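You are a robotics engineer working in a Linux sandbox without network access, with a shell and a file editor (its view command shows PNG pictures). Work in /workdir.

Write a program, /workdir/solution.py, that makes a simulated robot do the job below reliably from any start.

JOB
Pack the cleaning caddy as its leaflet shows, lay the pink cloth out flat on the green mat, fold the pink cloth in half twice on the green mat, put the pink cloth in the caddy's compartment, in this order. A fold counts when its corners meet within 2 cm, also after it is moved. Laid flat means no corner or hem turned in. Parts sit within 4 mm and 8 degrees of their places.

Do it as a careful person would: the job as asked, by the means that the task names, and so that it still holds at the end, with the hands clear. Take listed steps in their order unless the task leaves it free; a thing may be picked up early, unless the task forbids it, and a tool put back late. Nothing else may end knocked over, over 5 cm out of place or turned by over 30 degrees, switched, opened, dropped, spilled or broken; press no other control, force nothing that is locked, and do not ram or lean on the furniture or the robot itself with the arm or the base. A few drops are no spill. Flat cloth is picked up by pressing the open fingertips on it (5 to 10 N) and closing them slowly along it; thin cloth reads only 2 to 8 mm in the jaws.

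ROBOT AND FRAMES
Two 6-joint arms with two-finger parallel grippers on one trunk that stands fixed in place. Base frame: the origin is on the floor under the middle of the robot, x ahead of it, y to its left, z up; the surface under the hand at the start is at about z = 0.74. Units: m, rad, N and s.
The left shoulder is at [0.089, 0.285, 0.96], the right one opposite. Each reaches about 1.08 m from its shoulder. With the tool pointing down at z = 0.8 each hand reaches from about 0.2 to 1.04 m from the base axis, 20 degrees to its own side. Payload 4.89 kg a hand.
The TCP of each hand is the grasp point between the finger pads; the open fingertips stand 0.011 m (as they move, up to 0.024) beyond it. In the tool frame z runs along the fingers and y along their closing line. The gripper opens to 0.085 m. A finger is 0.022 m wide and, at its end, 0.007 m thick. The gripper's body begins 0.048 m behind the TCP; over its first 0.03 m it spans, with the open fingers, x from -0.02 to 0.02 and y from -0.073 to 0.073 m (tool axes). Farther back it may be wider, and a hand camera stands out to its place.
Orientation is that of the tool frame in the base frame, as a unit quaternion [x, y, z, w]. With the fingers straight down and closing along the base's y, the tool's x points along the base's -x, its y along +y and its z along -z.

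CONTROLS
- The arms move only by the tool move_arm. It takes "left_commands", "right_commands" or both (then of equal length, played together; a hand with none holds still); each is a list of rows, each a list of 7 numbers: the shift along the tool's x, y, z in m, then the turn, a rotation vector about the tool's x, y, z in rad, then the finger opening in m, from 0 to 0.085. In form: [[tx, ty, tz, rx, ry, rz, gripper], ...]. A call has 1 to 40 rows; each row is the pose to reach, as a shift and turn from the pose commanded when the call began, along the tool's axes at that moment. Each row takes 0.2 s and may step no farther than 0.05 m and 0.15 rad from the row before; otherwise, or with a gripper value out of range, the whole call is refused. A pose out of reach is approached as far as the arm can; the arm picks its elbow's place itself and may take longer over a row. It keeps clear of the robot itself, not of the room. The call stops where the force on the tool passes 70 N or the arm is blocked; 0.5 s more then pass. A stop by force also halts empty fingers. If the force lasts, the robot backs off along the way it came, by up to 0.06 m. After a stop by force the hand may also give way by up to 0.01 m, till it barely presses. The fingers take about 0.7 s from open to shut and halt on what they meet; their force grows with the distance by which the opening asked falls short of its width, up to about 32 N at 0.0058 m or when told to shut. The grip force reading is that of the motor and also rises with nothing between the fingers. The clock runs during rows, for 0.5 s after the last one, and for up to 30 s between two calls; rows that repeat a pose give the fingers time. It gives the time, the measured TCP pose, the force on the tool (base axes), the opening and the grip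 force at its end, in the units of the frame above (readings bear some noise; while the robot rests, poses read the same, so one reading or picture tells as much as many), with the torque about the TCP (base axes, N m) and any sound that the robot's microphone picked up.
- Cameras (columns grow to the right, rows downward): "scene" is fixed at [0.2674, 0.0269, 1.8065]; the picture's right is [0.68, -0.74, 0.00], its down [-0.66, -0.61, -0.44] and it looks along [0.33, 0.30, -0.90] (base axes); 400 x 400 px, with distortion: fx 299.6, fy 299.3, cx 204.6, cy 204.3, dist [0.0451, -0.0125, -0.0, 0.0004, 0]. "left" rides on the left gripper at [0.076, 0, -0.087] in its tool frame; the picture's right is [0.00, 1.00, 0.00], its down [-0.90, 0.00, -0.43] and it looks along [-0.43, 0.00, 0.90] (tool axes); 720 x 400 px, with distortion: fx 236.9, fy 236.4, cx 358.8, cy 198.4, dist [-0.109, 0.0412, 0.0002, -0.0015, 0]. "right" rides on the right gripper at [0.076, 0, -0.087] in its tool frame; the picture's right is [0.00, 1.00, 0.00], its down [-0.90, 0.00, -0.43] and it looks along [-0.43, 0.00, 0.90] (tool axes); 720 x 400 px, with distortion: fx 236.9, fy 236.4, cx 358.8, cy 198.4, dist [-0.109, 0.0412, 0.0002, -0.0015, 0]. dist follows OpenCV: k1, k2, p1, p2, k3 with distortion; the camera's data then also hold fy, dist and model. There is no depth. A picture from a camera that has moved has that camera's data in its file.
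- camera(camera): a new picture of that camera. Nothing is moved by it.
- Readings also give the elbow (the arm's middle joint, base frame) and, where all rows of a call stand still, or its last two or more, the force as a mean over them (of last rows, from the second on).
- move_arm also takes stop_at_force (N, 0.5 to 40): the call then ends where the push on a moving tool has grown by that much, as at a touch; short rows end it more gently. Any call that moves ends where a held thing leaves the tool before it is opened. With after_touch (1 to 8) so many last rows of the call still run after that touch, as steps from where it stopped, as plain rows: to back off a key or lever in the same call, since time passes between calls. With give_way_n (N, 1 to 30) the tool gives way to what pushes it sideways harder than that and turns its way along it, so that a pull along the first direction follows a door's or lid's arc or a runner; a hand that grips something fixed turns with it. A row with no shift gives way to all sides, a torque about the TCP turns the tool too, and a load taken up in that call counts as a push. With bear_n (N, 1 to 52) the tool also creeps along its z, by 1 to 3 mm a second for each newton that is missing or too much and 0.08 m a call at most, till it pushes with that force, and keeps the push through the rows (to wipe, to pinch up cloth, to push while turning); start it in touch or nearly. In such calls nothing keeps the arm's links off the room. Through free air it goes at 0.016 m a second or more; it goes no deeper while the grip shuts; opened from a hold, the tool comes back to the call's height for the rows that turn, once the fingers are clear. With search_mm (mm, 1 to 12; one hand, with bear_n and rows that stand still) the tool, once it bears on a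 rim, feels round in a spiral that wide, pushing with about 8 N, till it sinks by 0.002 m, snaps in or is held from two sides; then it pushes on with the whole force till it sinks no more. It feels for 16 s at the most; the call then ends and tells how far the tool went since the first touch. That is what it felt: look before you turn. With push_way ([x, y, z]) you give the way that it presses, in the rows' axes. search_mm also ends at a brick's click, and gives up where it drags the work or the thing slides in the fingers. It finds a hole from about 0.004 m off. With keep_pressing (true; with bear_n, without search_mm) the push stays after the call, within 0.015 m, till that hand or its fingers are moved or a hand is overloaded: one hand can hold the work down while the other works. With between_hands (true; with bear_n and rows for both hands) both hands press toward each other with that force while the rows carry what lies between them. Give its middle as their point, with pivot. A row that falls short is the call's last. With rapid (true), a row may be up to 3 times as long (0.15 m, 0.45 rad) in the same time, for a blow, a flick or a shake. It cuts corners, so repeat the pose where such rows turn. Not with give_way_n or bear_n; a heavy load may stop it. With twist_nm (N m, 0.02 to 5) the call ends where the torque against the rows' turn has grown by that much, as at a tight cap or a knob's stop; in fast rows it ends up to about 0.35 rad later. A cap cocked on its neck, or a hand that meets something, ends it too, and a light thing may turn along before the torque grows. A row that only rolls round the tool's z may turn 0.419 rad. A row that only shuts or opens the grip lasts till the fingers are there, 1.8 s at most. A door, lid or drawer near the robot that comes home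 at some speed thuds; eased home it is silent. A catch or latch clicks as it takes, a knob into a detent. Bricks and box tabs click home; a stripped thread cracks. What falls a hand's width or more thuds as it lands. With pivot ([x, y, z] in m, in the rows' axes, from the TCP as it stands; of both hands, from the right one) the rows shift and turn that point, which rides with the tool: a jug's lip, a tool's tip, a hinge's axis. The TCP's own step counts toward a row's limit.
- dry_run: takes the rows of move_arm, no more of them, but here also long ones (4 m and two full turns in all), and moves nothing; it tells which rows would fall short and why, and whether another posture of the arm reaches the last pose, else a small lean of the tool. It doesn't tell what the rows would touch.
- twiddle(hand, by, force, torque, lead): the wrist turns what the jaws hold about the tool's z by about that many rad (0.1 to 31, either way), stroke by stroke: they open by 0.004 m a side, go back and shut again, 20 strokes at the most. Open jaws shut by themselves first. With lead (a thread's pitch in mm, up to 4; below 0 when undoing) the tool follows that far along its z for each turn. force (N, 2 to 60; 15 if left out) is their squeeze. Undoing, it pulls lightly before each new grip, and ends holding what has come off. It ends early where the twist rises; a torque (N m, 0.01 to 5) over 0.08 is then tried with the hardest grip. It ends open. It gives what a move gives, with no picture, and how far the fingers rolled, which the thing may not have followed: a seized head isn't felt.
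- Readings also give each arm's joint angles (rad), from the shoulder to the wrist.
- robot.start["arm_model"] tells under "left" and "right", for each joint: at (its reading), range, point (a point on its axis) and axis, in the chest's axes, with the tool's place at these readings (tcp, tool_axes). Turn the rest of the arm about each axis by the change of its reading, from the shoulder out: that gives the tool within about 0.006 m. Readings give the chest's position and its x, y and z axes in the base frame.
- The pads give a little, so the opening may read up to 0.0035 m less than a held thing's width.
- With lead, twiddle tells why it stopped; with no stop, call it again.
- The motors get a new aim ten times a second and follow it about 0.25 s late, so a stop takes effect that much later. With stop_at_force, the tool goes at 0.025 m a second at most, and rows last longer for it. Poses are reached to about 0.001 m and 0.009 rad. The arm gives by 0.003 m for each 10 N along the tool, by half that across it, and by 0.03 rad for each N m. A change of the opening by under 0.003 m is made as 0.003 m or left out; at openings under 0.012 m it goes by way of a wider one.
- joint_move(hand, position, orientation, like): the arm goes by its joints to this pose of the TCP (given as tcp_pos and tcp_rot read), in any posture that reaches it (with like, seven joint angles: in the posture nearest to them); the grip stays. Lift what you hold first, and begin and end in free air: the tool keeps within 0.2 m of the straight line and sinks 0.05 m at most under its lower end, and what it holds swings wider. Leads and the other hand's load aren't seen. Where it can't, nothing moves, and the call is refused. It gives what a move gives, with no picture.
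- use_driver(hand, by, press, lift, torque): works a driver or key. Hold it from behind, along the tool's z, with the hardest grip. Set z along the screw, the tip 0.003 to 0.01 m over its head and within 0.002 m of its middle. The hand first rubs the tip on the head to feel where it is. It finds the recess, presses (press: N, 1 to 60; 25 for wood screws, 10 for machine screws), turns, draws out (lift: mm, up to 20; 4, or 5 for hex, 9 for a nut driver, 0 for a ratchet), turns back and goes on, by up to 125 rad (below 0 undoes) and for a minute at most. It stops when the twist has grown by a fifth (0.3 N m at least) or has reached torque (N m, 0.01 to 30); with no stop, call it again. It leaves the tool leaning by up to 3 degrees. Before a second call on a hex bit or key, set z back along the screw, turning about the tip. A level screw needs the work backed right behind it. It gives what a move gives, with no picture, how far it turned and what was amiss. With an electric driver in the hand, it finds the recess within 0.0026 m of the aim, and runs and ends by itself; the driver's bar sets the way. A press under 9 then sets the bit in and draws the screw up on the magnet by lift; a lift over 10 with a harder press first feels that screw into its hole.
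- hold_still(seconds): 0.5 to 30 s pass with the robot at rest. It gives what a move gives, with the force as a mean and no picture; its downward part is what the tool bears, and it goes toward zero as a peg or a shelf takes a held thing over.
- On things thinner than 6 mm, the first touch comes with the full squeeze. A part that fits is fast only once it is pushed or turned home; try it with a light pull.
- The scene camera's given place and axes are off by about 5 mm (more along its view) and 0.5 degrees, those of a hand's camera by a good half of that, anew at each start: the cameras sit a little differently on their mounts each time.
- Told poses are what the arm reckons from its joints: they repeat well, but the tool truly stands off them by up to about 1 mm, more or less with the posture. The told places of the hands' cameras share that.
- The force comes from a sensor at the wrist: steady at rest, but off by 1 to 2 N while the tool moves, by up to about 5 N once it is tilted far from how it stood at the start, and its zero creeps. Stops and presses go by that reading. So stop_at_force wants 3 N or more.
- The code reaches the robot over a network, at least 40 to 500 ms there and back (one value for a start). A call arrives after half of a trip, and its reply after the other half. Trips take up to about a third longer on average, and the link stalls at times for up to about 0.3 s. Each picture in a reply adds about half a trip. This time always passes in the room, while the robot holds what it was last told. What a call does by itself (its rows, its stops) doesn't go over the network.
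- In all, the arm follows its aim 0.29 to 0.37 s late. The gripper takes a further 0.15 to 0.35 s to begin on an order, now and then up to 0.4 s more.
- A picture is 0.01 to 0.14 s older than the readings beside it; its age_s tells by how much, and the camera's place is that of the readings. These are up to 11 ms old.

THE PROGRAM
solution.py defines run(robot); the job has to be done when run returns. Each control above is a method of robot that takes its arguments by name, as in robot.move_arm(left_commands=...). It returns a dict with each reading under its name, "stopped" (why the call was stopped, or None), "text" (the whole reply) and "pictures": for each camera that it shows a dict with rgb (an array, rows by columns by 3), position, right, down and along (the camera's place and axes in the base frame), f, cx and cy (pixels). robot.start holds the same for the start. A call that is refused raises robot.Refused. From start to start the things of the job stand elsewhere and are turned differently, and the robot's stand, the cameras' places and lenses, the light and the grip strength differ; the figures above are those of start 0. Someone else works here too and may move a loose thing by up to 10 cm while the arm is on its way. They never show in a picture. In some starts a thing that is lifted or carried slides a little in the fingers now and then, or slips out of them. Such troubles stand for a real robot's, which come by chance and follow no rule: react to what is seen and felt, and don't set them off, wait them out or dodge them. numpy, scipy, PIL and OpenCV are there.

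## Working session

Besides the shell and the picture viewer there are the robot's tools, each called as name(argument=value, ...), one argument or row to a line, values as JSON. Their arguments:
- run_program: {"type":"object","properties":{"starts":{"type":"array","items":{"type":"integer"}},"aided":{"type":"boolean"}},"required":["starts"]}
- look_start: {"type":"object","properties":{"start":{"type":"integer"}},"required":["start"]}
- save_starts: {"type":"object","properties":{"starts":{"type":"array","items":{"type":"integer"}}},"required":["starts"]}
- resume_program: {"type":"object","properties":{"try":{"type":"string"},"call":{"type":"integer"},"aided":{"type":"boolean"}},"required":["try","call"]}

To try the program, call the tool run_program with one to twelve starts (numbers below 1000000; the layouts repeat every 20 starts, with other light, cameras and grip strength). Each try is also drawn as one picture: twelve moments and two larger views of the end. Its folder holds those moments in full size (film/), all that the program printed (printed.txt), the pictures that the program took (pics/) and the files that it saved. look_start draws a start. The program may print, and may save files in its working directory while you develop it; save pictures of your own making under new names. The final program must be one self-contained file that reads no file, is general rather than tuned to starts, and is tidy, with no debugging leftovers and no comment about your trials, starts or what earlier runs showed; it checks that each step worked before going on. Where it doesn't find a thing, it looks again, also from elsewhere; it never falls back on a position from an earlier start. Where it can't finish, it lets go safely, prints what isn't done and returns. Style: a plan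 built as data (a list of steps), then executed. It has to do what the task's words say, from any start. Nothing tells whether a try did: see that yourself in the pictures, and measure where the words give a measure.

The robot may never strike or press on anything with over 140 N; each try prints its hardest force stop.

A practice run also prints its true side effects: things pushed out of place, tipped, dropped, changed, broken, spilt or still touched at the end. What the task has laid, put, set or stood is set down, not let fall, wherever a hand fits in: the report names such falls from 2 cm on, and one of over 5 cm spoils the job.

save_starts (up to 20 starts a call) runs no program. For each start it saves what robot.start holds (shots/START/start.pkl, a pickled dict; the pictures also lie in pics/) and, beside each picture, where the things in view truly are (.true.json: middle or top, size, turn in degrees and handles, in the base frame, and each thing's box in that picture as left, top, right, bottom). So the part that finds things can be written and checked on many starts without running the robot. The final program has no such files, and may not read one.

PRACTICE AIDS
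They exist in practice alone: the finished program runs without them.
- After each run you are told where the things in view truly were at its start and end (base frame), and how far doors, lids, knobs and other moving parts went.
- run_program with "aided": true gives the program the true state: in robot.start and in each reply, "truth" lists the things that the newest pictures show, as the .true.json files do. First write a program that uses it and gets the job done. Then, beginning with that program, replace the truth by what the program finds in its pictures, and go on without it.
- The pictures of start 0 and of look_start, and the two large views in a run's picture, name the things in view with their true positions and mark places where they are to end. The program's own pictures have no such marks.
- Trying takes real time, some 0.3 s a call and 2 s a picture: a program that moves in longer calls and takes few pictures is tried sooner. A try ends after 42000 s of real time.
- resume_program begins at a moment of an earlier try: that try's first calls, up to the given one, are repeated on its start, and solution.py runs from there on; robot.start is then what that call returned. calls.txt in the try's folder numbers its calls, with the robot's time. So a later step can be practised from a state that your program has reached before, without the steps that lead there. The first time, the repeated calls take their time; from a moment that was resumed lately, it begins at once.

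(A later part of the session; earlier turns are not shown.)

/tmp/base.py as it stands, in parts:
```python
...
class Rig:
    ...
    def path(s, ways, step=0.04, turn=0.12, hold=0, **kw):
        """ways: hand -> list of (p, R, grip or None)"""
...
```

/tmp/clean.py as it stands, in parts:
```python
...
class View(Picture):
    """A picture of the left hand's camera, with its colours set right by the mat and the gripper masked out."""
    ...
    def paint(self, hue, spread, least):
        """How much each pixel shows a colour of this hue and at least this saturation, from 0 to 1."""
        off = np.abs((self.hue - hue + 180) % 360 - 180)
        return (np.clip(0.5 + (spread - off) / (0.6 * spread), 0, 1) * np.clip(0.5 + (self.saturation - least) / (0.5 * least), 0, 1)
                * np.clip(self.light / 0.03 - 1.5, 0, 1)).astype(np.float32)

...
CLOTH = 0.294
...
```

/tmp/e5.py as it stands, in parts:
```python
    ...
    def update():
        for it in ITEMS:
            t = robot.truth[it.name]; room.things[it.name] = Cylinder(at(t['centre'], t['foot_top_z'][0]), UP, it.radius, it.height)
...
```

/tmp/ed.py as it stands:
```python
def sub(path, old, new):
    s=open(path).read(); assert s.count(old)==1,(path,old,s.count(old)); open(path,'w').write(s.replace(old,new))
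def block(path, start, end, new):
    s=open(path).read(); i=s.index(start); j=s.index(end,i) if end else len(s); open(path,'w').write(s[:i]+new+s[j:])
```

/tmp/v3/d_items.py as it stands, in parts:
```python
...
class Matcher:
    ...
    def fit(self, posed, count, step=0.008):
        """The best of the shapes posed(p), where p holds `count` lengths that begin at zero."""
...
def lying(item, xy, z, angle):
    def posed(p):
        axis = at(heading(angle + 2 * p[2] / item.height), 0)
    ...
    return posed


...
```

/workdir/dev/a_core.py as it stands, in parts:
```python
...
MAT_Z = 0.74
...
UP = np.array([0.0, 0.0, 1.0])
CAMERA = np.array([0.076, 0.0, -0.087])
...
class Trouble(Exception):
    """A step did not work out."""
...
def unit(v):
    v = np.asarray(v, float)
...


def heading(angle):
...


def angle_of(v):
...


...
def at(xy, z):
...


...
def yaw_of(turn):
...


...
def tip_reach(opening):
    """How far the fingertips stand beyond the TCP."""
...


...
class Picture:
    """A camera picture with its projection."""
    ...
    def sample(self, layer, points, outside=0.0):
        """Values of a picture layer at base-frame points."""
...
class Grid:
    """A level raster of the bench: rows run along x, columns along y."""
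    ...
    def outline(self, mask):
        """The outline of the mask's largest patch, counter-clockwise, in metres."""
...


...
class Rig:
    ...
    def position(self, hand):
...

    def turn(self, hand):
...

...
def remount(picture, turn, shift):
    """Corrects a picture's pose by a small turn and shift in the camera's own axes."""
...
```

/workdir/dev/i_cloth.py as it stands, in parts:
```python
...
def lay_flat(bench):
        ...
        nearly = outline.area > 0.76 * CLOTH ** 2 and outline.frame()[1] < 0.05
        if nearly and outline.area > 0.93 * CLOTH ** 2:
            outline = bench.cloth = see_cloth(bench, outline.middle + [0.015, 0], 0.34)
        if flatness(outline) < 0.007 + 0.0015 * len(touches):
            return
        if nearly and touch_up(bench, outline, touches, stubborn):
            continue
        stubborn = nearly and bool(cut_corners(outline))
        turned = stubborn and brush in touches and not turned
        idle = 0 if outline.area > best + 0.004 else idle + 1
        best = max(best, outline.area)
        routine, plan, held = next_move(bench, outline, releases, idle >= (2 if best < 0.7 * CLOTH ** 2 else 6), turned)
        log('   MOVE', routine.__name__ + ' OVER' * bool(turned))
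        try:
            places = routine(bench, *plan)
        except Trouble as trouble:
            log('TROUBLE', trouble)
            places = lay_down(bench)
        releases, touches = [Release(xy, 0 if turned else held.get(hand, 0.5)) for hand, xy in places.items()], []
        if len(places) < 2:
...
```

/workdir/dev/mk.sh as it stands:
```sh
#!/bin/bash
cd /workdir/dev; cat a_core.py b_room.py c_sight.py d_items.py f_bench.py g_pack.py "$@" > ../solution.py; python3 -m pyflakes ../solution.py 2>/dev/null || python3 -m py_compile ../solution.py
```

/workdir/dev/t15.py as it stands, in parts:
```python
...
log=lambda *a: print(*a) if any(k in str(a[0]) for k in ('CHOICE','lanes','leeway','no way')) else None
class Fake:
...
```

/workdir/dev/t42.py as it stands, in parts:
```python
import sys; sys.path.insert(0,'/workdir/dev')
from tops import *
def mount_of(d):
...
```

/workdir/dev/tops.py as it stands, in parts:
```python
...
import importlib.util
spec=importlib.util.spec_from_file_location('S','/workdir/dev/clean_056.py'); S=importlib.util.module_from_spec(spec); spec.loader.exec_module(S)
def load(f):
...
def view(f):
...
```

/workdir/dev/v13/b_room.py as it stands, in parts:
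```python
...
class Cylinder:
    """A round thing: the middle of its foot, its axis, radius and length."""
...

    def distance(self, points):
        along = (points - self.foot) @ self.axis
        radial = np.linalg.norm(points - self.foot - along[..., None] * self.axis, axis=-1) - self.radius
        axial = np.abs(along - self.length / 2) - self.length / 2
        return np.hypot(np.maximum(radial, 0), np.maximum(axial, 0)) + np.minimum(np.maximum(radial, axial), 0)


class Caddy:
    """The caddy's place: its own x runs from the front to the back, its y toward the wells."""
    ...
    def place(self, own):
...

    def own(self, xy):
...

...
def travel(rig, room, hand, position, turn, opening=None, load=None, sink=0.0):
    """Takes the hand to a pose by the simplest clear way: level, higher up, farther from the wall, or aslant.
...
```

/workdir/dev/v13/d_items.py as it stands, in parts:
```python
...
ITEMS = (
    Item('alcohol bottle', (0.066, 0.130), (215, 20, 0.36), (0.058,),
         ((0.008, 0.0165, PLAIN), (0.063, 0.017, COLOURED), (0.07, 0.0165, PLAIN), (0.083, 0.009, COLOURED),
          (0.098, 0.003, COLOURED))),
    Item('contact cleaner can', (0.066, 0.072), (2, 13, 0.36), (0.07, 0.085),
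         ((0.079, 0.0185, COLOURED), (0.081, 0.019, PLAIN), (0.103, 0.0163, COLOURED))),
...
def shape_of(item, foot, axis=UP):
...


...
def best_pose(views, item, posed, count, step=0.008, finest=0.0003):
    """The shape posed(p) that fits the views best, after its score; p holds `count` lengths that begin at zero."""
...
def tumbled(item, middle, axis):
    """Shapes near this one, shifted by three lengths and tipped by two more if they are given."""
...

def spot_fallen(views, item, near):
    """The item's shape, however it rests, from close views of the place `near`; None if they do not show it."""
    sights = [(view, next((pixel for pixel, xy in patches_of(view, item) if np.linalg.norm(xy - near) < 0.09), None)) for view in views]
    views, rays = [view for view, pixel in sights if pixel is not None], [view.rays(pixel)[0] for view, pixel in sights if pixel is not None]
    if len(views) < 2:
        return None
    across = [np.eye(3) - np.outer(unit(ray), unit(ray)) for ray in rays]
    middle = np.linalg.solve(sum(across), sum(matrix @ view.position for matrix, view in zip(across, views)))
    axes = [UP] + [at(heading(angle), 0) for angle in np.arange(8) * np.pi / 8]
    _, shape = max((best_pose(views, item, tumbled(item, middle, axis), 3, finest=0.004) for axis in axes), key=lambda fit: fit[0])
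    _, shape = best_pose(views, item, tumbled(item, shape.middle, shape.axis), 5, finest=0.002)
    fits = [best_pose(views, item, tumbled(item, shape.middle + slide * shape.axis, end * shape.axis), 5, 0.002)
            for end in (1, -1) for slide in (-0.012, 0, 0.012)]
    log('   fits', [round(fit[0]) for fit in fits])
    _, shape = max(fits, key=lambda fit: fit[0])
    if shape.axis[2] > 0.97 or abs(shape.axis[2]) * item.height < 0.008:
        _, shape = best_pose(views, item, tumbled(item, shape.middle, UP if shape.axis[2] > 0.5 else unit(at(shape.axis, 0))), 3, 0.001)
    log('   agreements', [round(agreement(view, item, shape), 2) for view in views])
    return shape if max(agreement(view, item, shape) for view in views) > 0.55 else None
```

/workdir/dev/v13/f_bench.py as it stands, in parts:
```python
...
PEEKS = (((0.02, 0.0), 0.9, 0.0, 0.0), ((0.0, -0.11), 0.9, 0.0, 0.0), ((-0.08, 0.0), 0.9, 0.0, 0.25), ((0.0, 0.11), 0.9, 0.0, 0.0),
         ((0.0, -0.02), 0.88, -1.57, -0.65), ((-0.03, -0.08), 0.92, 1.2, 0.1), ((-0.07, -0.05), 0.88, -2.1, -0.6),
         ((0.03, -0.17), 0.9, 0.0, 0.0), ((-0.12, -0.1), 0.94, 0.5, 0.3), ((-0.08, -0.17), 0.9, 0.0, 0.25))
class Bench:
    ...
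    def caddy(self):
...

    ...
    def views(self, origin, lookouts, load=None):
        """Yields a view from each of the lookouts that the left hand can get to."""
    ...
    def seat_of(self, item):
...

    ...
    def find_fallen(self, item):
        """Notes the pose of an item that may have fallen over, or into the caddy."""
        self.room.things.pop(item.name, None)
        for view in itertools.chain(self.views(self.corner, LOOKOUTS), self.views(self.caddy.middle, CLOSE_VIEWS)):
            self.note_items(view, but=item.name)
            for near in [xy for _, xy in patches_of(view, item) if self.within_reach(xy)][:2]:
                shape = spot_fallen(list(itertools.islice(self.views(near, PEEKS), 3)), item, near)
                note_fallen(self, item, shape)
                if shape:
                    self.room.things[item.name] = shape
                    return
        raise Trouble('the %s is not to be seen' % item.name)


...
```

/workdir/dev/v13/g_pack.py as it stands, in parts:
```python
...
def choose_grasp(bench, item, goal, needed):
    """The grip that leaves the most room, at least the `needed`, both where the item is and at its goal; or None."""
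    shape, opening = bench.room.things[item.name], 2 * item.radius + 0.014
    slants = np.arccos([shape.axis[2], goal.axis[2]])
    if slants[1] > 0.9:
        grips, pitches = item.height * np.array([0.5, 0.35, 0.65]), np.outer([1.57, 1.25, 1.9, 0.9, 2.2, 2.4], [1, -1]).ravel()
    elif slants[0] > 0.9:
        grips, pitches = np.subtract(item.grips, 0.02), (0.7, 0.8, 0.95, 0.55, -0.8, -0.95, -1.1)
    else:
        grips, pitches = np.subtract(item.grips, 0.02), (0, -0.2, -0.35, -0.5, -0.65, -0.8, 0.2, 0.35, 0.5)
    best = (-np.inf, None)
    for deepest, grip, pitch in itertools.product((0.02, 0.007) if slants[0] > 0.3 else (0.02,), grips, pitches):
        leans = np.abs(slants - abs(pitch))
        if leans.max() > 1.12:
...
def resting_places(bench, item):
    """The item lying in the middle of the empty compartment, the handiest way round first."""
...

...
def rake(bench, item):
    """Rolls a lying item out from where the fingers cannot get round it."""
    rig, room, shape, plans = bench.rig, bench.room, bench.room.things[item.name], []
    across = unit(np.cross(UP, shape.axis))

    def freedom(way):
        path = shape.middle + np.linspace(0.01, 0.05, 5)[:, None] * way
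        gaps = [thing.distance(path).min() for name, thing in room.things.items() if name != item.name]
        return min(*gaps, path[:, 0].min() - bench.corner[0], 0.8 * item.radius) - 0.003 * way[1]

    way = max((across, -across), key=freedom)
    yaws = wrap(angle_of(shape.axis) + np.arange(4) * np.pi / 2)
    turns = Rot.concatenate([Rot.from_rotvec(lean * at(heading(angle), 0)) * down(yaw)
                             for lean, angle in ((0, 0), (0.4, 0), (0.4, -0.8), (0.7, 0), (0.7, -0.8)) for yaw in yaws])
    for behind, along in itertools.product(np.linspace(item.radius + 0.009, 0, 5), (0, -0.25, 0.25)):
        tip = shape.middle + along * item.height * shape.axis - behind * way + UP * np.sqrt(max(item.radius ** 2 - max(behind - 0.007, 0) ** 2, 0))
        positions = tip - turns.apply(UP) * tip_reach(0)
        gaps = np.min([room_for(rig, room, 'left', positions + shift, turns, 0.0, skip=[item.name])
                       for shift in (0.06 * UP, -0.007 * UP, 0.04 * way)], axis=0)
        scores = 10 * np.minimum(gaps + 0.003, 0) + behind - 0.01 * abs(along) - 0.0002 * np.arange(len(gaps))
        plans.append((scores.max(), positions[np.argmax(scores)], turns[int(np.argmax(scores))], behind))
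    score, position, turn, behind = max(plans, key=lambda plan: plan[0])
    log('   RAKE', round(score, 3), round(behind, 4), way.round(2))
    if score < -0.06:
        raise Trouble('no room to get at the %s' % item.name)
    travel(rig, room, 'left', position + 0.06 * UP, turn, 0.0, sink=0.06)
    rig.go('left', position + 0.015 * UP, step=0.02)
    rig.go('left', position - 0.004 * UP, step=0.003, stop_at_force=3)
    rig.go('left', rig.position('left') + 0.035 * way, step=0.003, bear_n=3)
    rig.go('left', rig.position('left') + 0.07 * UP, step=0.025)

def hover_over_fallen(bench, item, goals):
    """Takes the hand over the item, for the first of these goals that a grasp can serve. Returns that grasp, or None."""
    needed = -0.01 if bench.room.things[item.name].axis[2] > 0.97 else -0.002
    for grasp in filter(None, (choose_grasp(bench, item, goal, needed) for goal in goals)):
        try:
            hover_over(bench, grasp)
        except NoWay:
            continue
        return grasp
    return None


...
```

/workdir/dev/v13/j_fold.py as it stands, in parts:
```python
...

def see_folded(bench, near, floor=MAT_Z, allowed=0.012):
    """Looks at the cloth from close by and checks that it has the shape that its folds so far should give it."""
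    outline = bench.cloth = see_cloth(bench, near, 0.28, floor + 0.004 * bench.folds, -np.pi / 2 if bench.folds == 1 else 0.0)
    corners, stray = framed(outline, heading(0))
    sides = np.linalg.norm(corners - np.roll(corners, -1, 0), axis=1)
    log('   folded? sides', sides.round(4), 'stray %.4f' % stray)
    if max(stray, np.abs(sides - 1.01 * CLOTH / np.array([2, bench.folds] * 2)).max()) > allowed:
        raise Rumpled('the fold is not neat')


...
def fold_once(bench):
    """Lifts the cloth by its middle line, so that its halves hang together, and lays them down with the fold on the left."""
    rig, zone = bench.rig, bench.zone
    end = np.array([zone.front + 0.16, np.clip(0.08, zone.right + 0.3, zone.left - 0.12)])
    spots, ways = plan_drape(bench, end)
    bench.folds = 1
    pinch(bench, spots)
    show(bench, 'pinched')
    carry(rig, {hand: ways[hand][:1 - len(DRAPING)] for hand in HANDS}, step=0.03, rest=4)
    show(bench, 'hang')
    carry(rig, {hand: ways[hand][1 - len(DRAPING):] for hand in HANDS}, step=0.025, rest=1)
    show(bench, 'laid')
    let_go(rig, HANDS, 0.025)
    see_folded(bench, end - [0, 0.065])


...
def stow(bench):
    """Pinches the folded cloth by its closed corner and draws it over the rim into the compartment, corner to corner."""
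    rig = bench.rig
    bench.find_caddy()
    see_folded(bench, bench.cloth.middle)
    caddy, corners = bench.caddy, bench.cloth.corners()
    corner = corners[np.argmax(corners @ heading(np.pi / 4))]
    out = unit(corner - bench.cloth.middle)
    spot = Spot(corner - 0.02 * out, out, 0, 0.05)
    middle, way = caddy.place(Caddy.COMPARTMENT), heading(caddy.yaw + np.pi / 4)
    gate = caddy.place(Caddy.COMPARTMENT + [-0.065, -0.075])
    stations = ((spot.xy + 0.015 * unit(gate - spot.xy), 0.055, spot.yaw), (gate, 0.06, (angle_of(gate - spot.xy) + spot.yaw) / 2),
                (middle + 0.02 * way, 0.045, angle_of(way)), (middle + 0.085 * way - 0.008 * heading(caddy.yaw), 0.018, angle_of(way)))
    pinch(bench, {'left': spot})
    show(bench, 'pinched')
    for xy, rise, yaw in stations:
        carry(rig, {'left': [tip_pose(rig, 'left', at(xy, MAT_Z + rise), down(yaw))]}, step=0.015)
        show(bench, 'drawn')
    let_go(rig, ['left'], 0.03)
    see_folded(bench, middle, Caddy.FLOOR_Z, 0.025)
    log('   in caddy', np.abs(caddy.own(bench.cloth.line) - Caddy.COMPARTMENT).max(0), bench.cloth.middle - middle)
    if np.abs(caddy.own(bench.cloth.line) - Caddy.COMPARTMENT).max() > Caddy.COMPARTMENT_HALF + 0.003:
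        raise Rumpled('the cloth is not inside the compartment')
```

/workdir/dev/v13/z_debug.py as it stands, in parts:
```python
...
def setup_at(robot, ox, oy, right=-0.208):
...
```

```bash
cd /workdir; cat > /tmp/e.py <<'EOF'
import sys; sys.path.insert(0,'/workdir/dev')
from ed import sub, block
D='/workdir/dev/'
sub(D+'b_room.py', "    def distance(self, points):\n        outside =", '''    def ground(self, xy):
        """The height of what a thing rests on at this place."""
        if (np.abs(self.own(xy)) > self.HALF).any():
            return MAT_Z
        return self.FLOOR_Z if np.abs(self.own(xy) - self.COMPARTMENT).max() < self.COMPARTMENT_HALF else self.RIM_Z

    def distance(self, points):
        outside =''')
sub(D+'d_items.py', "def spot_fallen(views, item, near):", '''def lying(item, shape, z):
    """Shapes near this one that lie flat at the height z, shifted by two lengths and turned by a third."""
    def posed(p):
        axis = at(heading(angle_of(shape.axis) + p[2] * 2 / item.height), 0)
        return shape_of(item, at(shape.middle[:2] + p[:2], z + item.radius) - axis * item.height / 2, axis)
    return posed


def spot_fallen(views, item, near, caddy):''')
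block(D+'d_items.py', "    _, shape = max(fits, key=lambda fit: fit[0])\n    if shape.axis[2] > 0.97", "    log('   agreements'", '''    score, shape = max(fits, key=lambda fit: fit[0])
    if shape.axis[2] > 0.97:
        _, shape = best_pose(views, item, tumbled(item, shape.middle, UP), 3, 0.001)
    elif abs(shape.axis[2]) < 0.25:
        flat_score, flat = best_pose(views, item, lying(item, shape, caddy.ground(shape.middle)), 3, 0.002)
        log('   flat', round(flat_score / score, 3))
        shape = flat if flat_score > 0.92 * score else shape
''')
s=open(D+'d_items.py').read().rstrip('\n')+'''


def spot_stands(views, near, things):
    """The small low things, such as the items' stands, that these views show on the mat besides the known `things`."""
    grid = Grid(near, 0.12, 0.002)
    points = grid.points(MAT_Z + 0.005)
    seen = np.array([view.sample(view.clear, points) for view in views]) > 0.5
    mat = np.array([view.sample(view.paint(146, 28, 0.13) * (view.light > 0.15), points) for view in views]) > 0.5
    unknown = np.min([thing.distance(points) for thing in things], axis=0) > 0.007
    labels, count = ndimage.label(ndimage.binary_opening(unknown & (seen.sum(0) > 1) & ~(seen & mat).any(0)))
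    circles = [cv2.minEnclosingCircle(grid.xy[labels == label + 1].astype(np.float32)) for label in range(count)]
    return [Cylinder(at(xy, MAT_Z), UP, radius, 0.011) for xy, radius in circles if 0.007 < radius < 0.022]

'''
open(D+'d_items.py','w').write(s)
sub(D+'f_bench.py', '''        self.room.things.pop(item.name, None)
''', '''        things = self.room.things
        for name in [name for name in things if name == item.name or name.startswith('stand')]:
            del things[name]
''')
sub(D+'f_bench.py', "                shape = spot_fallen(list(itertools.islice(self.views(near, PEEKS), 3)), item, near)\n", "                peeks = list(itertools.islice(self.views(near, PEEKS), 3))\n                shape = spot_fallen(peeks, item, near, self.caddy)\n")
sub(D+'f_bench.py', "                    self.room.things[item.name] = shape\n                    return", "                    things[item.name] = shape\n                    things.update({'stand %d' % i: stand for i, stand in enumerate(spot_stands(peeks, near, things.values()))})\n                    return")
sub(D+'g_pack.py', "item.height * np.array([0.5, 0.35, 0.65]), np.outer", "item.height * np.array([0.5, 0.35, 0.65, 0.22, 0.78]), np.outer")
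sub(D+'g_pack.py', "        path = shape.middle + np.linspace(0.01, 0.05, 5)[:, None] * way\n", "        path = np.linspace(shape.foot, shape.foot + item.height * shape.axis, 9) + np.array([[[0.015]], [[0.03]]]) * way\n")
sub(D+'g_pack.py', "path[:, 0].min() - bench.corner[0]", "path[..., 0].min() - bench.corner[0]")
sub(D+'g_pack.py', "(0.06 * UP, -0.007 * UP, 0.04 * way)]", "(0.06 * UP, -0.007 * UP, 0.022 * way)]")
block(D+'g_pack.py', "    score, position, turn, behind = max(plans", "def hover_over_fallen", '''    for score, position, turn, behind in sorted(plans, key=lambda plan: -plan[0]):
        log('   RAKE', round(score, 3), round(behind, 4), way.round(2))
        if score < -0.06:
            break
        try:
            travel(rig, room, 'left', position + 0.06 * UP, turn, 0.0, sink=0.06)
        except NoWay:
            continue
        rig.go('left', position + 0.015 * UP, step=0.02)
        rig.go('left', position - 0.006 * UP, step=0.003, stop_at_force=3)
        rig.go('left', rig.position('left') + min(1.5 * behind + 0.009, 0.022) * way, step=0.002, bear_n=3)
        rig.go('left', rig.position('left') + 0.07 * UP, step=0.025)
        return
    raise Trouble('no room to get at the %s' % item.name)


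''')
sub(D+'g_pack.py', '"""Rolls a lying item out from where the fingers cannot get round it."""', '"""Rolls a lying item out from where the fingers cannot get round it, by a stroke too short to ride over it."""')
EOF
python3 /tmp/e.py; tail -c 300 dev/d_items.py; head -c 200 dev/f_bench.py; cat > dev/t40.py <<'EOF'
import sys; sys.path.insert(0,'/workdir/dev')
import t15; from t15 import *
t15.log=lambda *a: print(*a)
t15.note_lifted=lambda *a: None
import json
from t42 import mount_of
CAD,M=mount_of('/workdir/runs/056_start807')
def pic(f):
    d=json.load(open(f[:-4]+'.json')); d['rgb']=cv2.imread(f)[...,::-1].copy(); p=Picture(d)
    ax=p.axes; y=ax[:,0]; x=-0.9*ax[:,1]-0.43*ax[:,2]; x=unit(x-y*(x@y)); R=Rot.from_matrix(np.array([x,y,np.cross(x,y)]).T)
    v=View(d,p.position-R.apply(CAMERA),R,0.085); remount(v,*M); return v
item=ITEMS[3]
for ids,near in (((110,112,114),(0.6,0.545)),((135,137,139),(0.644,0.547)),((152,154,156),(0.644,0.547)),((399,401,403),(0.644,0.547))):
    bench=setup_at(Fake([0.5,0.5,0.95]),0.05,0.05); T=bench.room.things; T['caddy']=Caddy((0.761,0.486),0)
    for it in ITEMS[3:]: del T[it.name]
    T['solder tube']=shape_of(ITEMS[5],(0.549,0.534,0.74)); T['grease pot']=shape_of(ITEMS[4],(0.773,0.217,0.74))
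    V=[pic('/workdir/runs/056_start807/pics/%d_left.png'%i) for i in ids]
    t=time.time(); shape=spot_fallen(V,item,np.array(near),bench.caddy)
    print(ids,shape.middle.round(3),shape.axis.round(2),round(time.time()-t,1))
    T[item.name]=shape
    for i,s in enumerate(spot_stands(V,near,T.values())): print('  stand',s.foot.round(3),round(s.radius,4)); T['stand %d'%i]=s
    t=time.time()
    for goal in [bench.seat_of(item)]+resting_places(bench,item):
        g=choose_grasp(bench,item,goal,-0.002); print('  grasp',g and (g.position.round(3),g.turn.apply(UP).round(2),g.end_turn.apply(UP).round(2)),round(time.time()-t,1))
    go=bench.rig.go
    def spy(hand,p,*a,**k): print('   go tip',(np.array(p)+bench.rig.turn(hand).apply(UP)*tip_reach(0)).round(3),bench.rig.turn(hand).apply(UP).round(2),round(yaw_of(bench.rig.turn(hand)),2),k); return go(hand,p,*a,**k)
    bench.rig.go=spy
    try: rake(bench,item)
    except Trouble as e: print(e)
EOF
python3 dev/t40.py
```

```text
(ndimage.binary_opening(unknown & (seen.sum(0) > 1) & ~(seen & mat).any(0)))
    circles = [cv2.minEnclosingCircle(grid.xy[labels == label + 1].astype(np.float32)) for label in range(count)]
    return [Cylinder(at(xy, MAT_Z), UP, radius, 0.011) for xy, radius in circles if 0.007 < radius < 0.022]



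# ---------------------------------------------------------------- knowing the bench

PARKED = {'left': (0.42, 0.32, 1.1), 'right': (0.45, -0.3, 1.05)}

# Lookouts: the TCP's shift from the mat's fr   fits [2606, 2641, 2643, 2175, 2175, 2106]
   flat 0.989
   agreements [0.77, 0.71, 0.37]
(110, 112, 114) [0.609 0.556 0.748] [0.41 0.91 0.  ] 10.1
  stand [0.576 0.556 0.74 ] 0.0082
  stand [0.576 0.441 0.74 ] 0.0083
  stand [0.587 0.437 0.74 ] 0.0118
  stand [0.686 0.661 0.74 ] 0.0081
  grasp None 2.3
  grasp (array([0.613, 0.566, 0.768]), array([ 0.13,  0.29, -0.95]), array([-0.24, -0.22, -0.95])) 8.7
  grasp (array([0.613, 0.566, 0.768]), array([ 0.13,  0.29, -0.95]), array([ 0.23, -0.23, -0.95])) 13.1
  grasp (array([0.613, 0.566, 0.768]), array([ 0.13,  0.29, -0.95]), array([-0.24,  0.22, -0.95])) 18.0
   RAKE 0.014 0.0175 [ 0.91 -0.41 -0.  ]
   go tip [0.605 0.59  0.764] [-0.    0.39 -0.92] 1.18 {'step': 0.02}
   go tip [0.605 0.59  0.742] [-0.    0.39 -0.92] 1.18 {'step': 0.003, 'stop_at_force': 3}
   go tip [0.625 0.581 0.742] [-0.    0.39 -0.92] 1.18 {'step': 0.002, 'bear_n': 3}
   go tip [0.625 0.581 0.812] [-0.    0.39 -0.92] 1.18 {'step': 0.025}
   fits [3520, 3540, 3534, 3094, 3113, 3093]
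   flat 0.944
   agreements [0.77, 0.76, 0.7]
(135, 137, 139) [0.646 0.544 0.748] [0.13 0.99 0.  ] 5.5
  stand [0.583 0.561 0.74 ] 0.0154
  stand [0.589 0.57  0.74 ] 0.0122
  grasp None 1.3
  grasp None 7.0
  grasp None 14.0
  grasp None 20.0
   RAKE 0.003 0.0088 [-0.99  0.13  0.  ]
   go tip [0.651 0.513 0.772] [ 0.46  0.45 -0.76] 1.32 {'step': 0.02}
   go tip [0.651 0.513 0.751] [ 0.46  0.45 -0.76] 1.32 {'step': 0.003, 'stop_at_force': 3}
   go tip [0.629 0.516 0.751] [ 0.46  0.45 -0.76] 1.32 {'step': 0.002, 'bear_n': 3}
   go tip [0.629 0.516 0.821] [ 0.46  0.45 -0.76] 1.32 {'step': 0.025}
   fits [3520, 3540, 3542, 3106, 3125, 3117]
   flat 0.941
   agreements [0.77, 0.75, 0.69]
(152, 154, 156) [0.646 0.545 0.748] [0.11 0.99 0.  ] 7.7
  stand [0.583 0.562 0.74 ] 0.0151
  stand [0.587 0.431 0.74 ] 0.0093
  stand [0.592 0.571 0.74 ] 0.0101
  grasp None 1.2
  grasp None 5.3
  grasp None 10.1
  grasp None 15.3
   RAKE 0.003 0.0088 [-0.99  0.11  0.  ]
   go tip [0.651 0.514 0.772] [ 0.46  0.45 -0.76] 1.33 {'step': 0.02}
   go tip [0.651 0.514 0.751] [ 0.46  0.45 -0.76] 1.33 {'step': 0.003, 'stop_at_force': 3}
   go tip [0.629 0.517 0.751] [ 0.46  0.45 -0.76] 1.33 {'step': 0.002, 'bear_n': 3}
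   go tip [0.629 0.517 0.821] [ 0.46  0.45 -0.76] 1.33 {'step': 0.025}
   fits [3454, 3466, 3466, 3045, 3072, 3075]
   flat 0.943
   agreements [0.76, 0.75, 0.68]
(399, 401, 403) [0.646 0.545 0.748] [0.1  0.99 0.  ] 7.3
  stand [0.582 0.561 0.74 ] 0.0145
  stand [0.591 0.573 0.74 ] 0.0082
  grasp None 1.7
  grasp None 8.4
  grasp None 13.3
  grasp None 18.4
   RAKE 0.003 0.0088 [-0.99  0.1   0.  ]
   go tip [0.651 0.515 0.772] [ 0.46  0.45 -0.76] 1.34 {'step': 0.02}
   go tip [0.651 0.515 0.751] [ 0.46  0.45 -0.76] 1.34 {'step': 0.003, 'stop_at_force': 3}
   go tip [0.63  0.517 0.751] [ 0.46  0.45 -0.76] 1.34 {'step': 0.002, 'bear_n': 3}
   go tip [0.63  0.517 0.821] [ 0.46  0.45 -0.76] 1.34 {'step': 0.025}
```

```bash
cd /workdir; cat > dev/t43.py <<'EOF'
exec(open('/workdir/dev/t40.py').read().split('item=ITEMS[3]')[0])
rows=[]
for ids,near in (((110,112,114),(0.6,0.545)),((135,137,139),(0.644,0.547))):
    V=[pic('/workdir/runs/056_start807/pics/%d_left.png'%i) for i in ids]
    g=Grid((0.6,0.52),0.12,0.0006); P=g.points(MAT_Z+0.005)
    ims=[np.clip(v.sample(v.colour,P)*330,0,255).astype(np.uint8)[...,::-1] for v in V]
    dark=np.mean([v.sample((v.light<0.22).astype(np.float32)*v.clear,P) for v in V],0)
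    rows.append(np.hstack([im[::-1,::-1] for im in ims+[np.dstack([dark*255]*3).astype(np.uint8)]]))
cv2.imwrite('/workdir/my/a.png',np.vstack(rows))
EOF
python3 dev/t43.py
```

```text
(no output)
```

View /workdir/my/a.png

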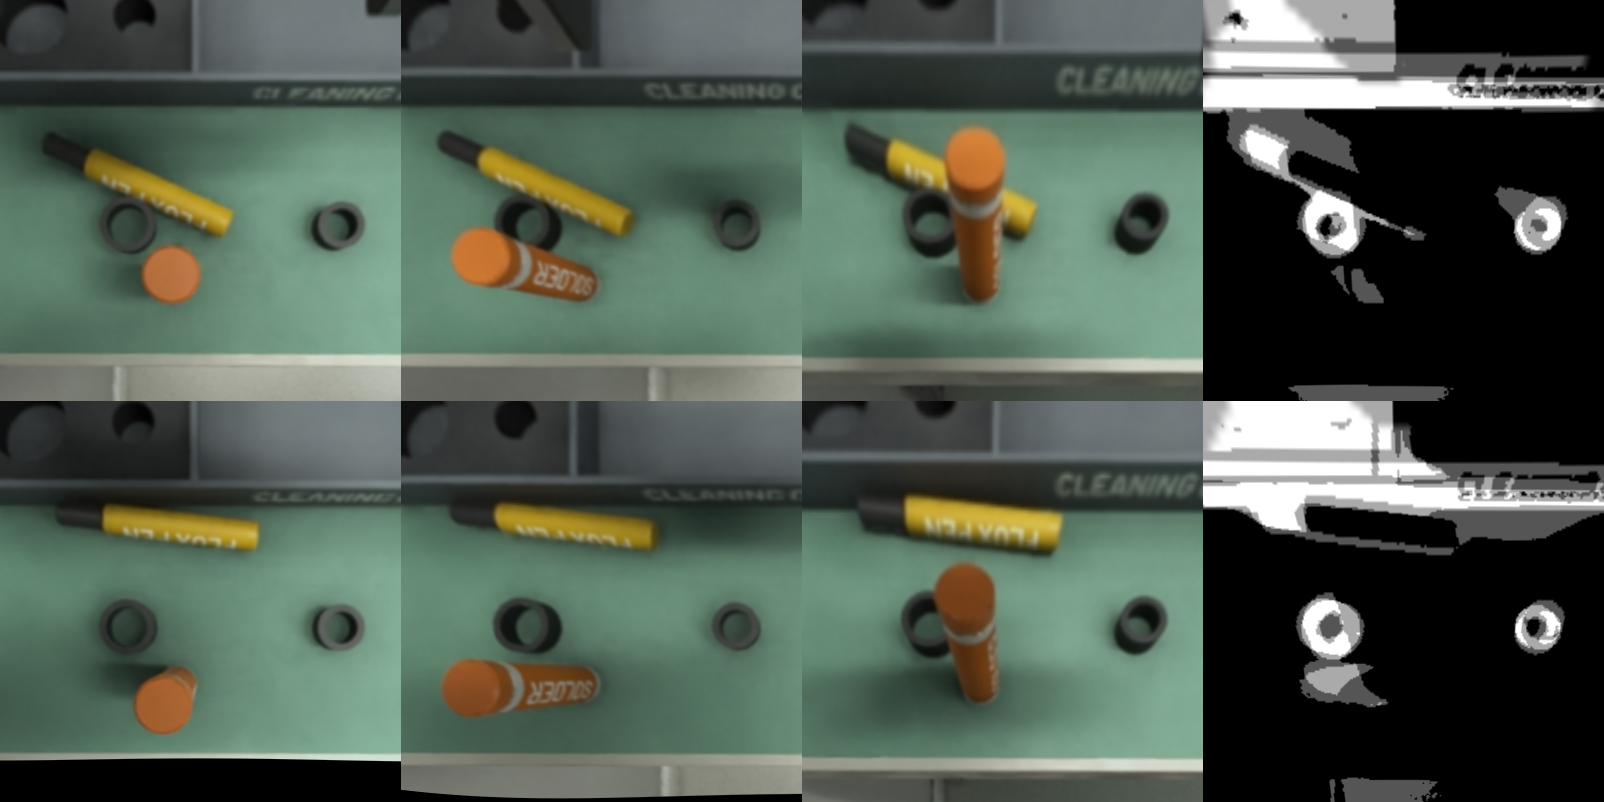

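```bash
cd /workdir; cat > /tmp/e.py <<'EOF'
import sys; sys.path.insert(0,'/workdir/dev')
from ed import sub, block
D='/workdir/dev/'
block(D+'d_items.py', "def spot_stands", None, '''def spot_stands(views, near, things):
    """The low black stands that these views show on the mat around a place, apart from the known `things`."""
    grid = Grid(near, 0.12, 0.001)
    points = grid.points(MAT_Z + 0.005)
    black = np.mean([view.sample((view.light < 0.28) * (1 - view.paint(146, 28, 0.22)) * view.clear, points) for view in views], axis=0)
    unknown = np.min([thing.distance(points) for thing in things], axis=0) > 0.003
    labels, count = ndimage.label(ndimage.binary_opening(unknown & (black > 0.45), iterations=2))
    circles = [cv2.minEnclosingCircle(grid.xy[labels == label + 1].astype(np.float32)) for label in range(count)]
    return [Cylinder(at(xy, MAT_Z), UP, radius, 0.012) for xy, radius in circles if 0.009 < radius < 0.022]

''')
EOF
python3 /tmp/e.py; python3 dev/t40.py | grep -v "go tip" | head -40
```

```text
   fits [2606, 2641, 2643, 2175, 2175, 2106]
   flat 0.989
   agreements [0.77, 0.71, 0.37]
(110, 112, 114) [0.609 0.556 0.748] [0.41 0.91 0.  ] 9.3
  stand [0.586 0.438 0.74 ] 0.0152
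  stand [0.688 0.659 0.74 ] 0.0101
  grasp None 1.8
  grasp (array([0.613, 0.566, 0.768]), array([ 0.13,  0.29, -0.95]), array([-0.24, -0.22, -0.95])) 9.6
  grasp (array([0.613, 0.566, 0.768]), array([ 0.13,  0.29, -0.95]), array([ 0.23, -0.23, -0.95])) 15.7
  grasp (array([0.613, 0.566, 0.768]), array([ 0.13,  0.29, -0.95]), array([-0.24,  0.22, -0.95])) 22.0
   RAKE 0.016 0.0175 [-0.91  0.41  0.  ]
   fits [3520, 3540, 3534, 3094, 3113, 3093]
   flat 0.944
   agreements [0.77, 0.76, 0.7]
(135, 137, 139) [0.646 0.544 0.748] [0.13 0.99 0.  ] 6.8
  stand [0.585 0.439 0.74 ] 0.0142
  grasp None 2.1
  grasp None 9.2
  grasp None 13.7
  grasp None 22.3
   RAKE 0.003 0.0088 [-0.99  0.13  0.  ]
   fits [3520, 3540, 3542, 3106, 3125, 3117]
   flat 0.941
   agreements [0.77, 0.75, 0.69]
(152, 154, 156) [0.646 0.545 0.748] [0.11 0.99 0.  ] 9.2
  stand [0.585 0.439 0.74 ] 0.0144
  grasp None 1.4
  grasp None 8.5
  grasp None 17.4
  grasp None 25.9
   RAKE 0.003 0.0088 [-0.99  0.11  0.  ]
   fits [3454, 3466, 3466, 3045, 3072, 3075]
   flat 0.943
   agreements [0.76, 0.75, 0.68]
(399, 401, 403) [0.646 0.545 0.748] [0.1  0.99 0.  ] 8.5
  stand [0.585 0.439 0.74 ] 0.0141
  grasp None 1.2
  grasp None 8.7
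  grasp None 15.7
  grasp None 20.4
```

```bash
cd /workdir; cat > dev/t43.py <<'EOF'
exec(open('/workdir/dev/t40.py').read().split('item=ITEMS[3]')[0])
rows=[]
for ids,near in (((110,112,114),(0.6,0.545)),((135,137,139),(0.644,0.547))):
    V=[pic('/workdir/runs/056_start807/pics/%d_left.png'%i) for i in ids]
    g=Grid((0.6,0.52),0.12,0.0006); P=g.points(MAT_Z+0.005)
    L=[np.mean([v.sample(f(v).astype(np.float32)*v.clear,P) for v in V],0) for f in (lambda v:(v.light<0.28)*(1-v.paint(146,28,0.22)),lambda v:v.light<0.25,lambda v:(v.colour[...,1]-v.colour[...,0]<0.04)*(v.light<0.3))]
    rows.append(np.hstack([(255*im[::-1,::-1]).astype(np.uint8) for l in L for im in (l,l>0.45)])[:,:2400])
cv2.imwrite('/workdir/my/a.png',cv2.resize(np.vstack(rows),None,fx=0.7,fy=0.7))
EOF
python3 dev/t43.py
```

```text
(no output)
```

View /workdir/my/a.png

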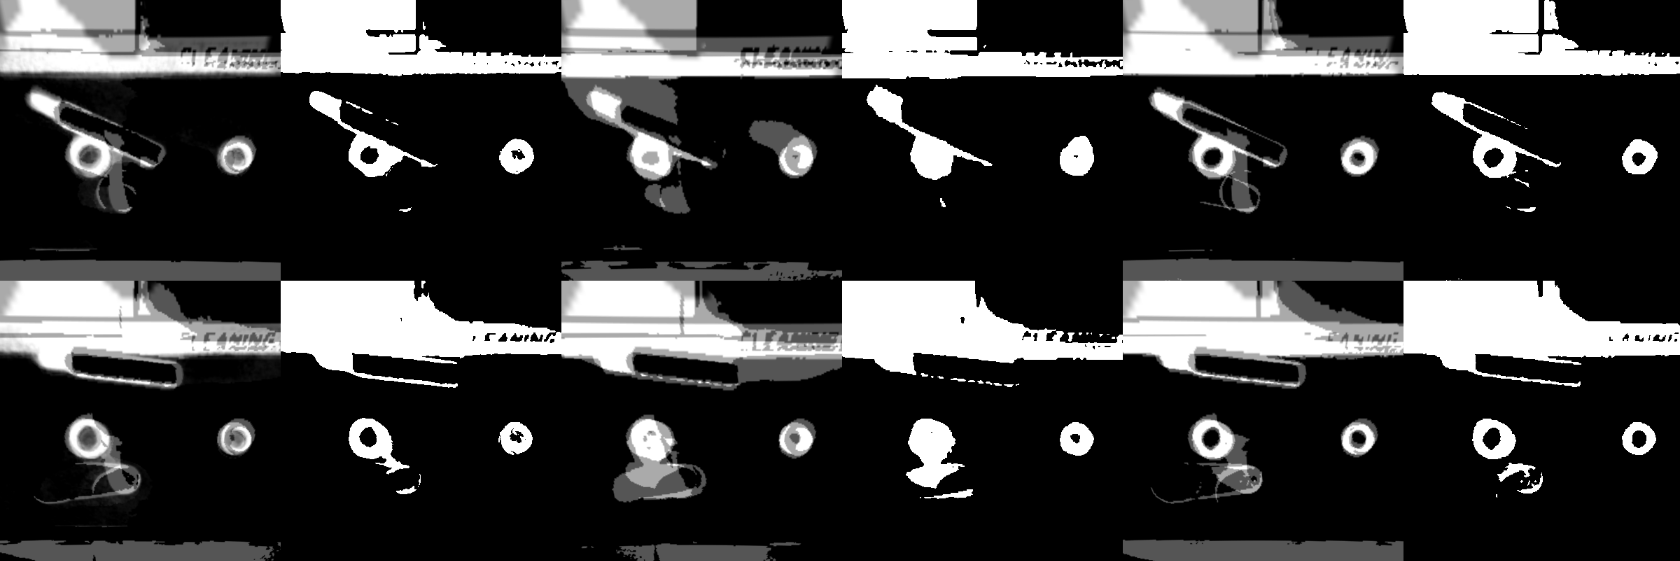

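```bash
cd /workdir; cat > /tmp/e.py <<'EOF'
import sys; sys.path.insert(0,'/workdir/dev')
from ed import sub, block
D='/workdir/dev/'
block(D+'d_items.py', "def spot_stands", None, '''def spot_stands(views, near, things):
    """The low black rings, the stands of slender items, that these views show around a place, off the known `things`."""
    grid, stamp = Grid(near, 0.12, 0.001), Grid((0, 0), 0.015, 0.001)
    points = grid.points(MAT_Z + 0.005)
    black = np.mean([view.sample((view.light < 0.3) * (view.colour[..., 1] - view.colour[..., 0] < 0.04) * view.clear, points)
                     for view in views], axis=0)
    ring = (np.abs(np.linalg.norm(stamp.xy, axis=-1) - 0.012) < 0.003).astype(np.float32)
    score = cv2.filter2D(black, -1, ring / ring.sum()) * (np.min([thing.distance(points) for thing in things], axis=0) > 0.011)
    return [Cylinder(at(xy, MAT_Z), UP, 0.017, 0.012) for xy in grid.xy[(score > 0.55) & (score == ndimage.maximum_filter(score, 31))]]

''')
# the cloth
sub(D+'j_fold.py', "def see_folded(bench, near, floor=MAT_Z, allowed=0.012):", "def see_folded(bench, near, allowed=0.012, floor=MAT_Z):")
sub(D+'j_fold.py', "    if max(stray, np.abs(sides - 1.01 * CLOTH / np.array([2, bench.folds] * 2)).max()) > allowed:", "    if max(stray, 0.8 * np.abs(sides - 1.01 * CLOTH / np.array([2, bench.folds] * 2)).max()) > allowed:")
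sub(D+'j_fold.py', "see_folded(bench, end - [0, 0.065])", "see_folded(bench, end - [0, 0.065], 0.0087)")
sub(D+'j_fold.py', "see_folded(bench, middle, Caddy.FLOOR_Z, 0.025)", "see_folded(bench, middle, 0.02, Caddy.FLOOR_Z)")
sub(D+'i_cloth.py', "turned = stubborn and brush in touches and not turned\n        idle = 0 if outline.area > best + 0.004 else idle + 1\n", "idle = 0 if outline.area > best + 0.004 else idle + 1\n        turned = (stubborn and brush in touches or idle > 1 and outline.area < 0.85 * best) and not turned\n")
EOF
python3 /tmp/e.py; python3 dev/t40.py | grep -v "go tip" | head -22; grep -n "def stow" -A26 dev/j_fold.py; cat dev/t27.py
```

```text
   fits [2606, 2641, 2643, 2175, 2175, 2106]
   flat 0.989
   agreements [0.77, 0.71, 0.37]
(110, 112, 114) [0.609 0.556 0.748] [0.41 0.91 0.  ] 8.1
  stand [0.585 0.438 0.74 ] 0.017
  stand [0.586 0.563 0.74 ] 0.017
  grasp None 1.6
  grasp (array([0.619, 0.58 , 0.768]), array([ 0.13,  0.29, -0.95]), array([-0.24, -0.22, -0.95])) 7.3
  grasp (array([0.619, 0.58 , 0.768]), array([ 0.13,  0.29, -0.95]), array([ 0.23, -0.23, -0.95])) 14.7
  grasp (array([0.619, 0.58 , 0.768]), array([ 0.13,  0.29, -0.95]), array([-0.24,  0.22, -0.95])) 23.2
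   RAKE 0.014 0.0175 [ 0.91 -0.41 -0.  ]
   fits [3520, 3540, 3534, 3094, 3113, 3093]
   flat 0.944
   agreements [0.77, 0.76, 0.7]
(135, 137, 139) [0.646 0.544 0.748] [0.13 0.99 0.  ] 7.7
  stand [0.585 0.437 0.74 ] 0.017
  stand [0.585 0.564 0.74 ] 0.017
  stand [0.689 0.664 0.74 ] 0.017
  grasp None 1.8
  grasp None 9.4
  grasp None 16.3
  grasp None 22.8
118:def stow(bench):
119-    """Pinches the folded cloth by its closed corner and draws it over the rim into the compartment, corner to corner."""
120-    rig = bench.rig
121-    bench.find_caddy()
122-    see_folded(bench, bench.cloth.middle)
123-    caddy, corners = bench.caddy, bench.cloth.corners()
124-    corner = corners[np.argmax(corners @ heading(np.pi / 4))]
125-    out = unit(corner - bench.cloth.middle)
126-    spot = Spot(corner - 0.02 * out, out, 0, 0.05)
127-    middle, way = caddy.place(Caddy.COMPARTMENT), heading(caddy.yaw + np.pi / 4)
128-    gate = caddy.place(Caddy.COMPARTMENT + [-0.065, -0.075])
129-    stations = ((spot.xy + 0.015 * unit(gate - spot.xy), 0.055, spot.yaw), (gate, 0.06, (angle_of(gate - spot.xy) + spot.yaw) / 2),
130-                (middle + 0.02 * way, 0.045, angle_of(way)), (middle + 0.085 * way - 0.008 * heading(caddy.yaw), 0.018, angle_of(way)))
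131-    pinch(bench, {'left': spot})
132-    show(bench, 'pinched')
133-    for xy, rise, yaw in stations:
134-        carry(rig, {'left': [tip_pose(rig, 'left', at(xy, MAT_Z + rise), down(yaw))]}, step=0.015)
135-        show(bench, 'drawn')
136-    let_go(rig, ['left'], 0.03)
137-    see_folded(bench, middle, 0.02, Caddy.FLOOR_Z)
138-    log('   in caddy', np.abs(caddy.own(bench.cloth.line) - Caddy.COMPARTMENT).max(0), bench.cloth.middle - middle)
139-    if np.abs(caddy.own(bench.cloth.line) - Caddy.COMPARTMENT).max() > Caddy.COMPARTMENT_HALF + 0.003:
140-        raise Rumpled('the cloth is not inside the compartment')
import sys; sys.path.insert(0,'/workdir/dev')
import t15; from t15 import *
out=[]; t15.INSETS=(0.015,); t15.PROVOKE=[0]*99
t15.log=lambda *a: out.append(' '.join(str(x) for x in a)) if any(k in str(a[0]) for k in ('drapes','part','best')) else None
for n in ('show','note_pinch','film','note_hang'): setattr(t15,n,lambda *a:None)
class O:
    def __init__(s,mid,hx,hy,yaw=0):
        s.c=np.array(mid)+(np.array([[-1,-1],[1,-1],[1,1],[-1,1]])*[hx,hy])@np.array([heading(yaw),heading(yaw+np.pi/2)]); s.middle=np.array(mid); s.line=s.c
    def frame(s): return s.c,0.0
    def corners(s): return s.c
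for ox,oy in [(0,0),(-.05,-.05),(0,.05),(.1,.1),(.1,.05),(.05,.05),(-.05,.1),(-.1,-.05),(0,-.05),(-.1,.1),(-.05,0),(-.1,.05)]:
    f=Fake([0.5,0.1,1.1]); bench=setup_at(f,ox,oy); out.clear()
    bench.find_caddy=lambda *a: None
    bench.cloth=O(bench.zone.middle,0.148,0.148,0.1)
    def see(bench,above=None,height=0.3,z=0,yaw=0.0):
        turn=down(yaw,-0.15); tcp=at(above,MAT_Z+height)-turn.apply(CAMERA)
        part_hands(bench,{'left':[tip_pose(bench.rig,'left',tcp+turn.apply(UP)*tip_reach(OPEN),turn,OPEN)],'right':[aside(bench,'right')]})
        return O(above,0.148/bench.folds,0.074)
    t15.see_cloth=see
    oc=t15.carry
    def carry2(rig,ways,**k):
        g=leeway(bench,ways)
        if g<0.003: out.append('carry %.3f'%g)
        oc(rig,ways,**k)
    t15.carry=carry2
    for st in (fold_once,fold_again,stow):
        out.append('|'+st.__name__)
        try: st(bench)
        except Trouble as e: out.append('TROUBLE %s'%e)
    t15.carry=oc
    print((ox,oy),' '.join(o.strip() for o in out))
```

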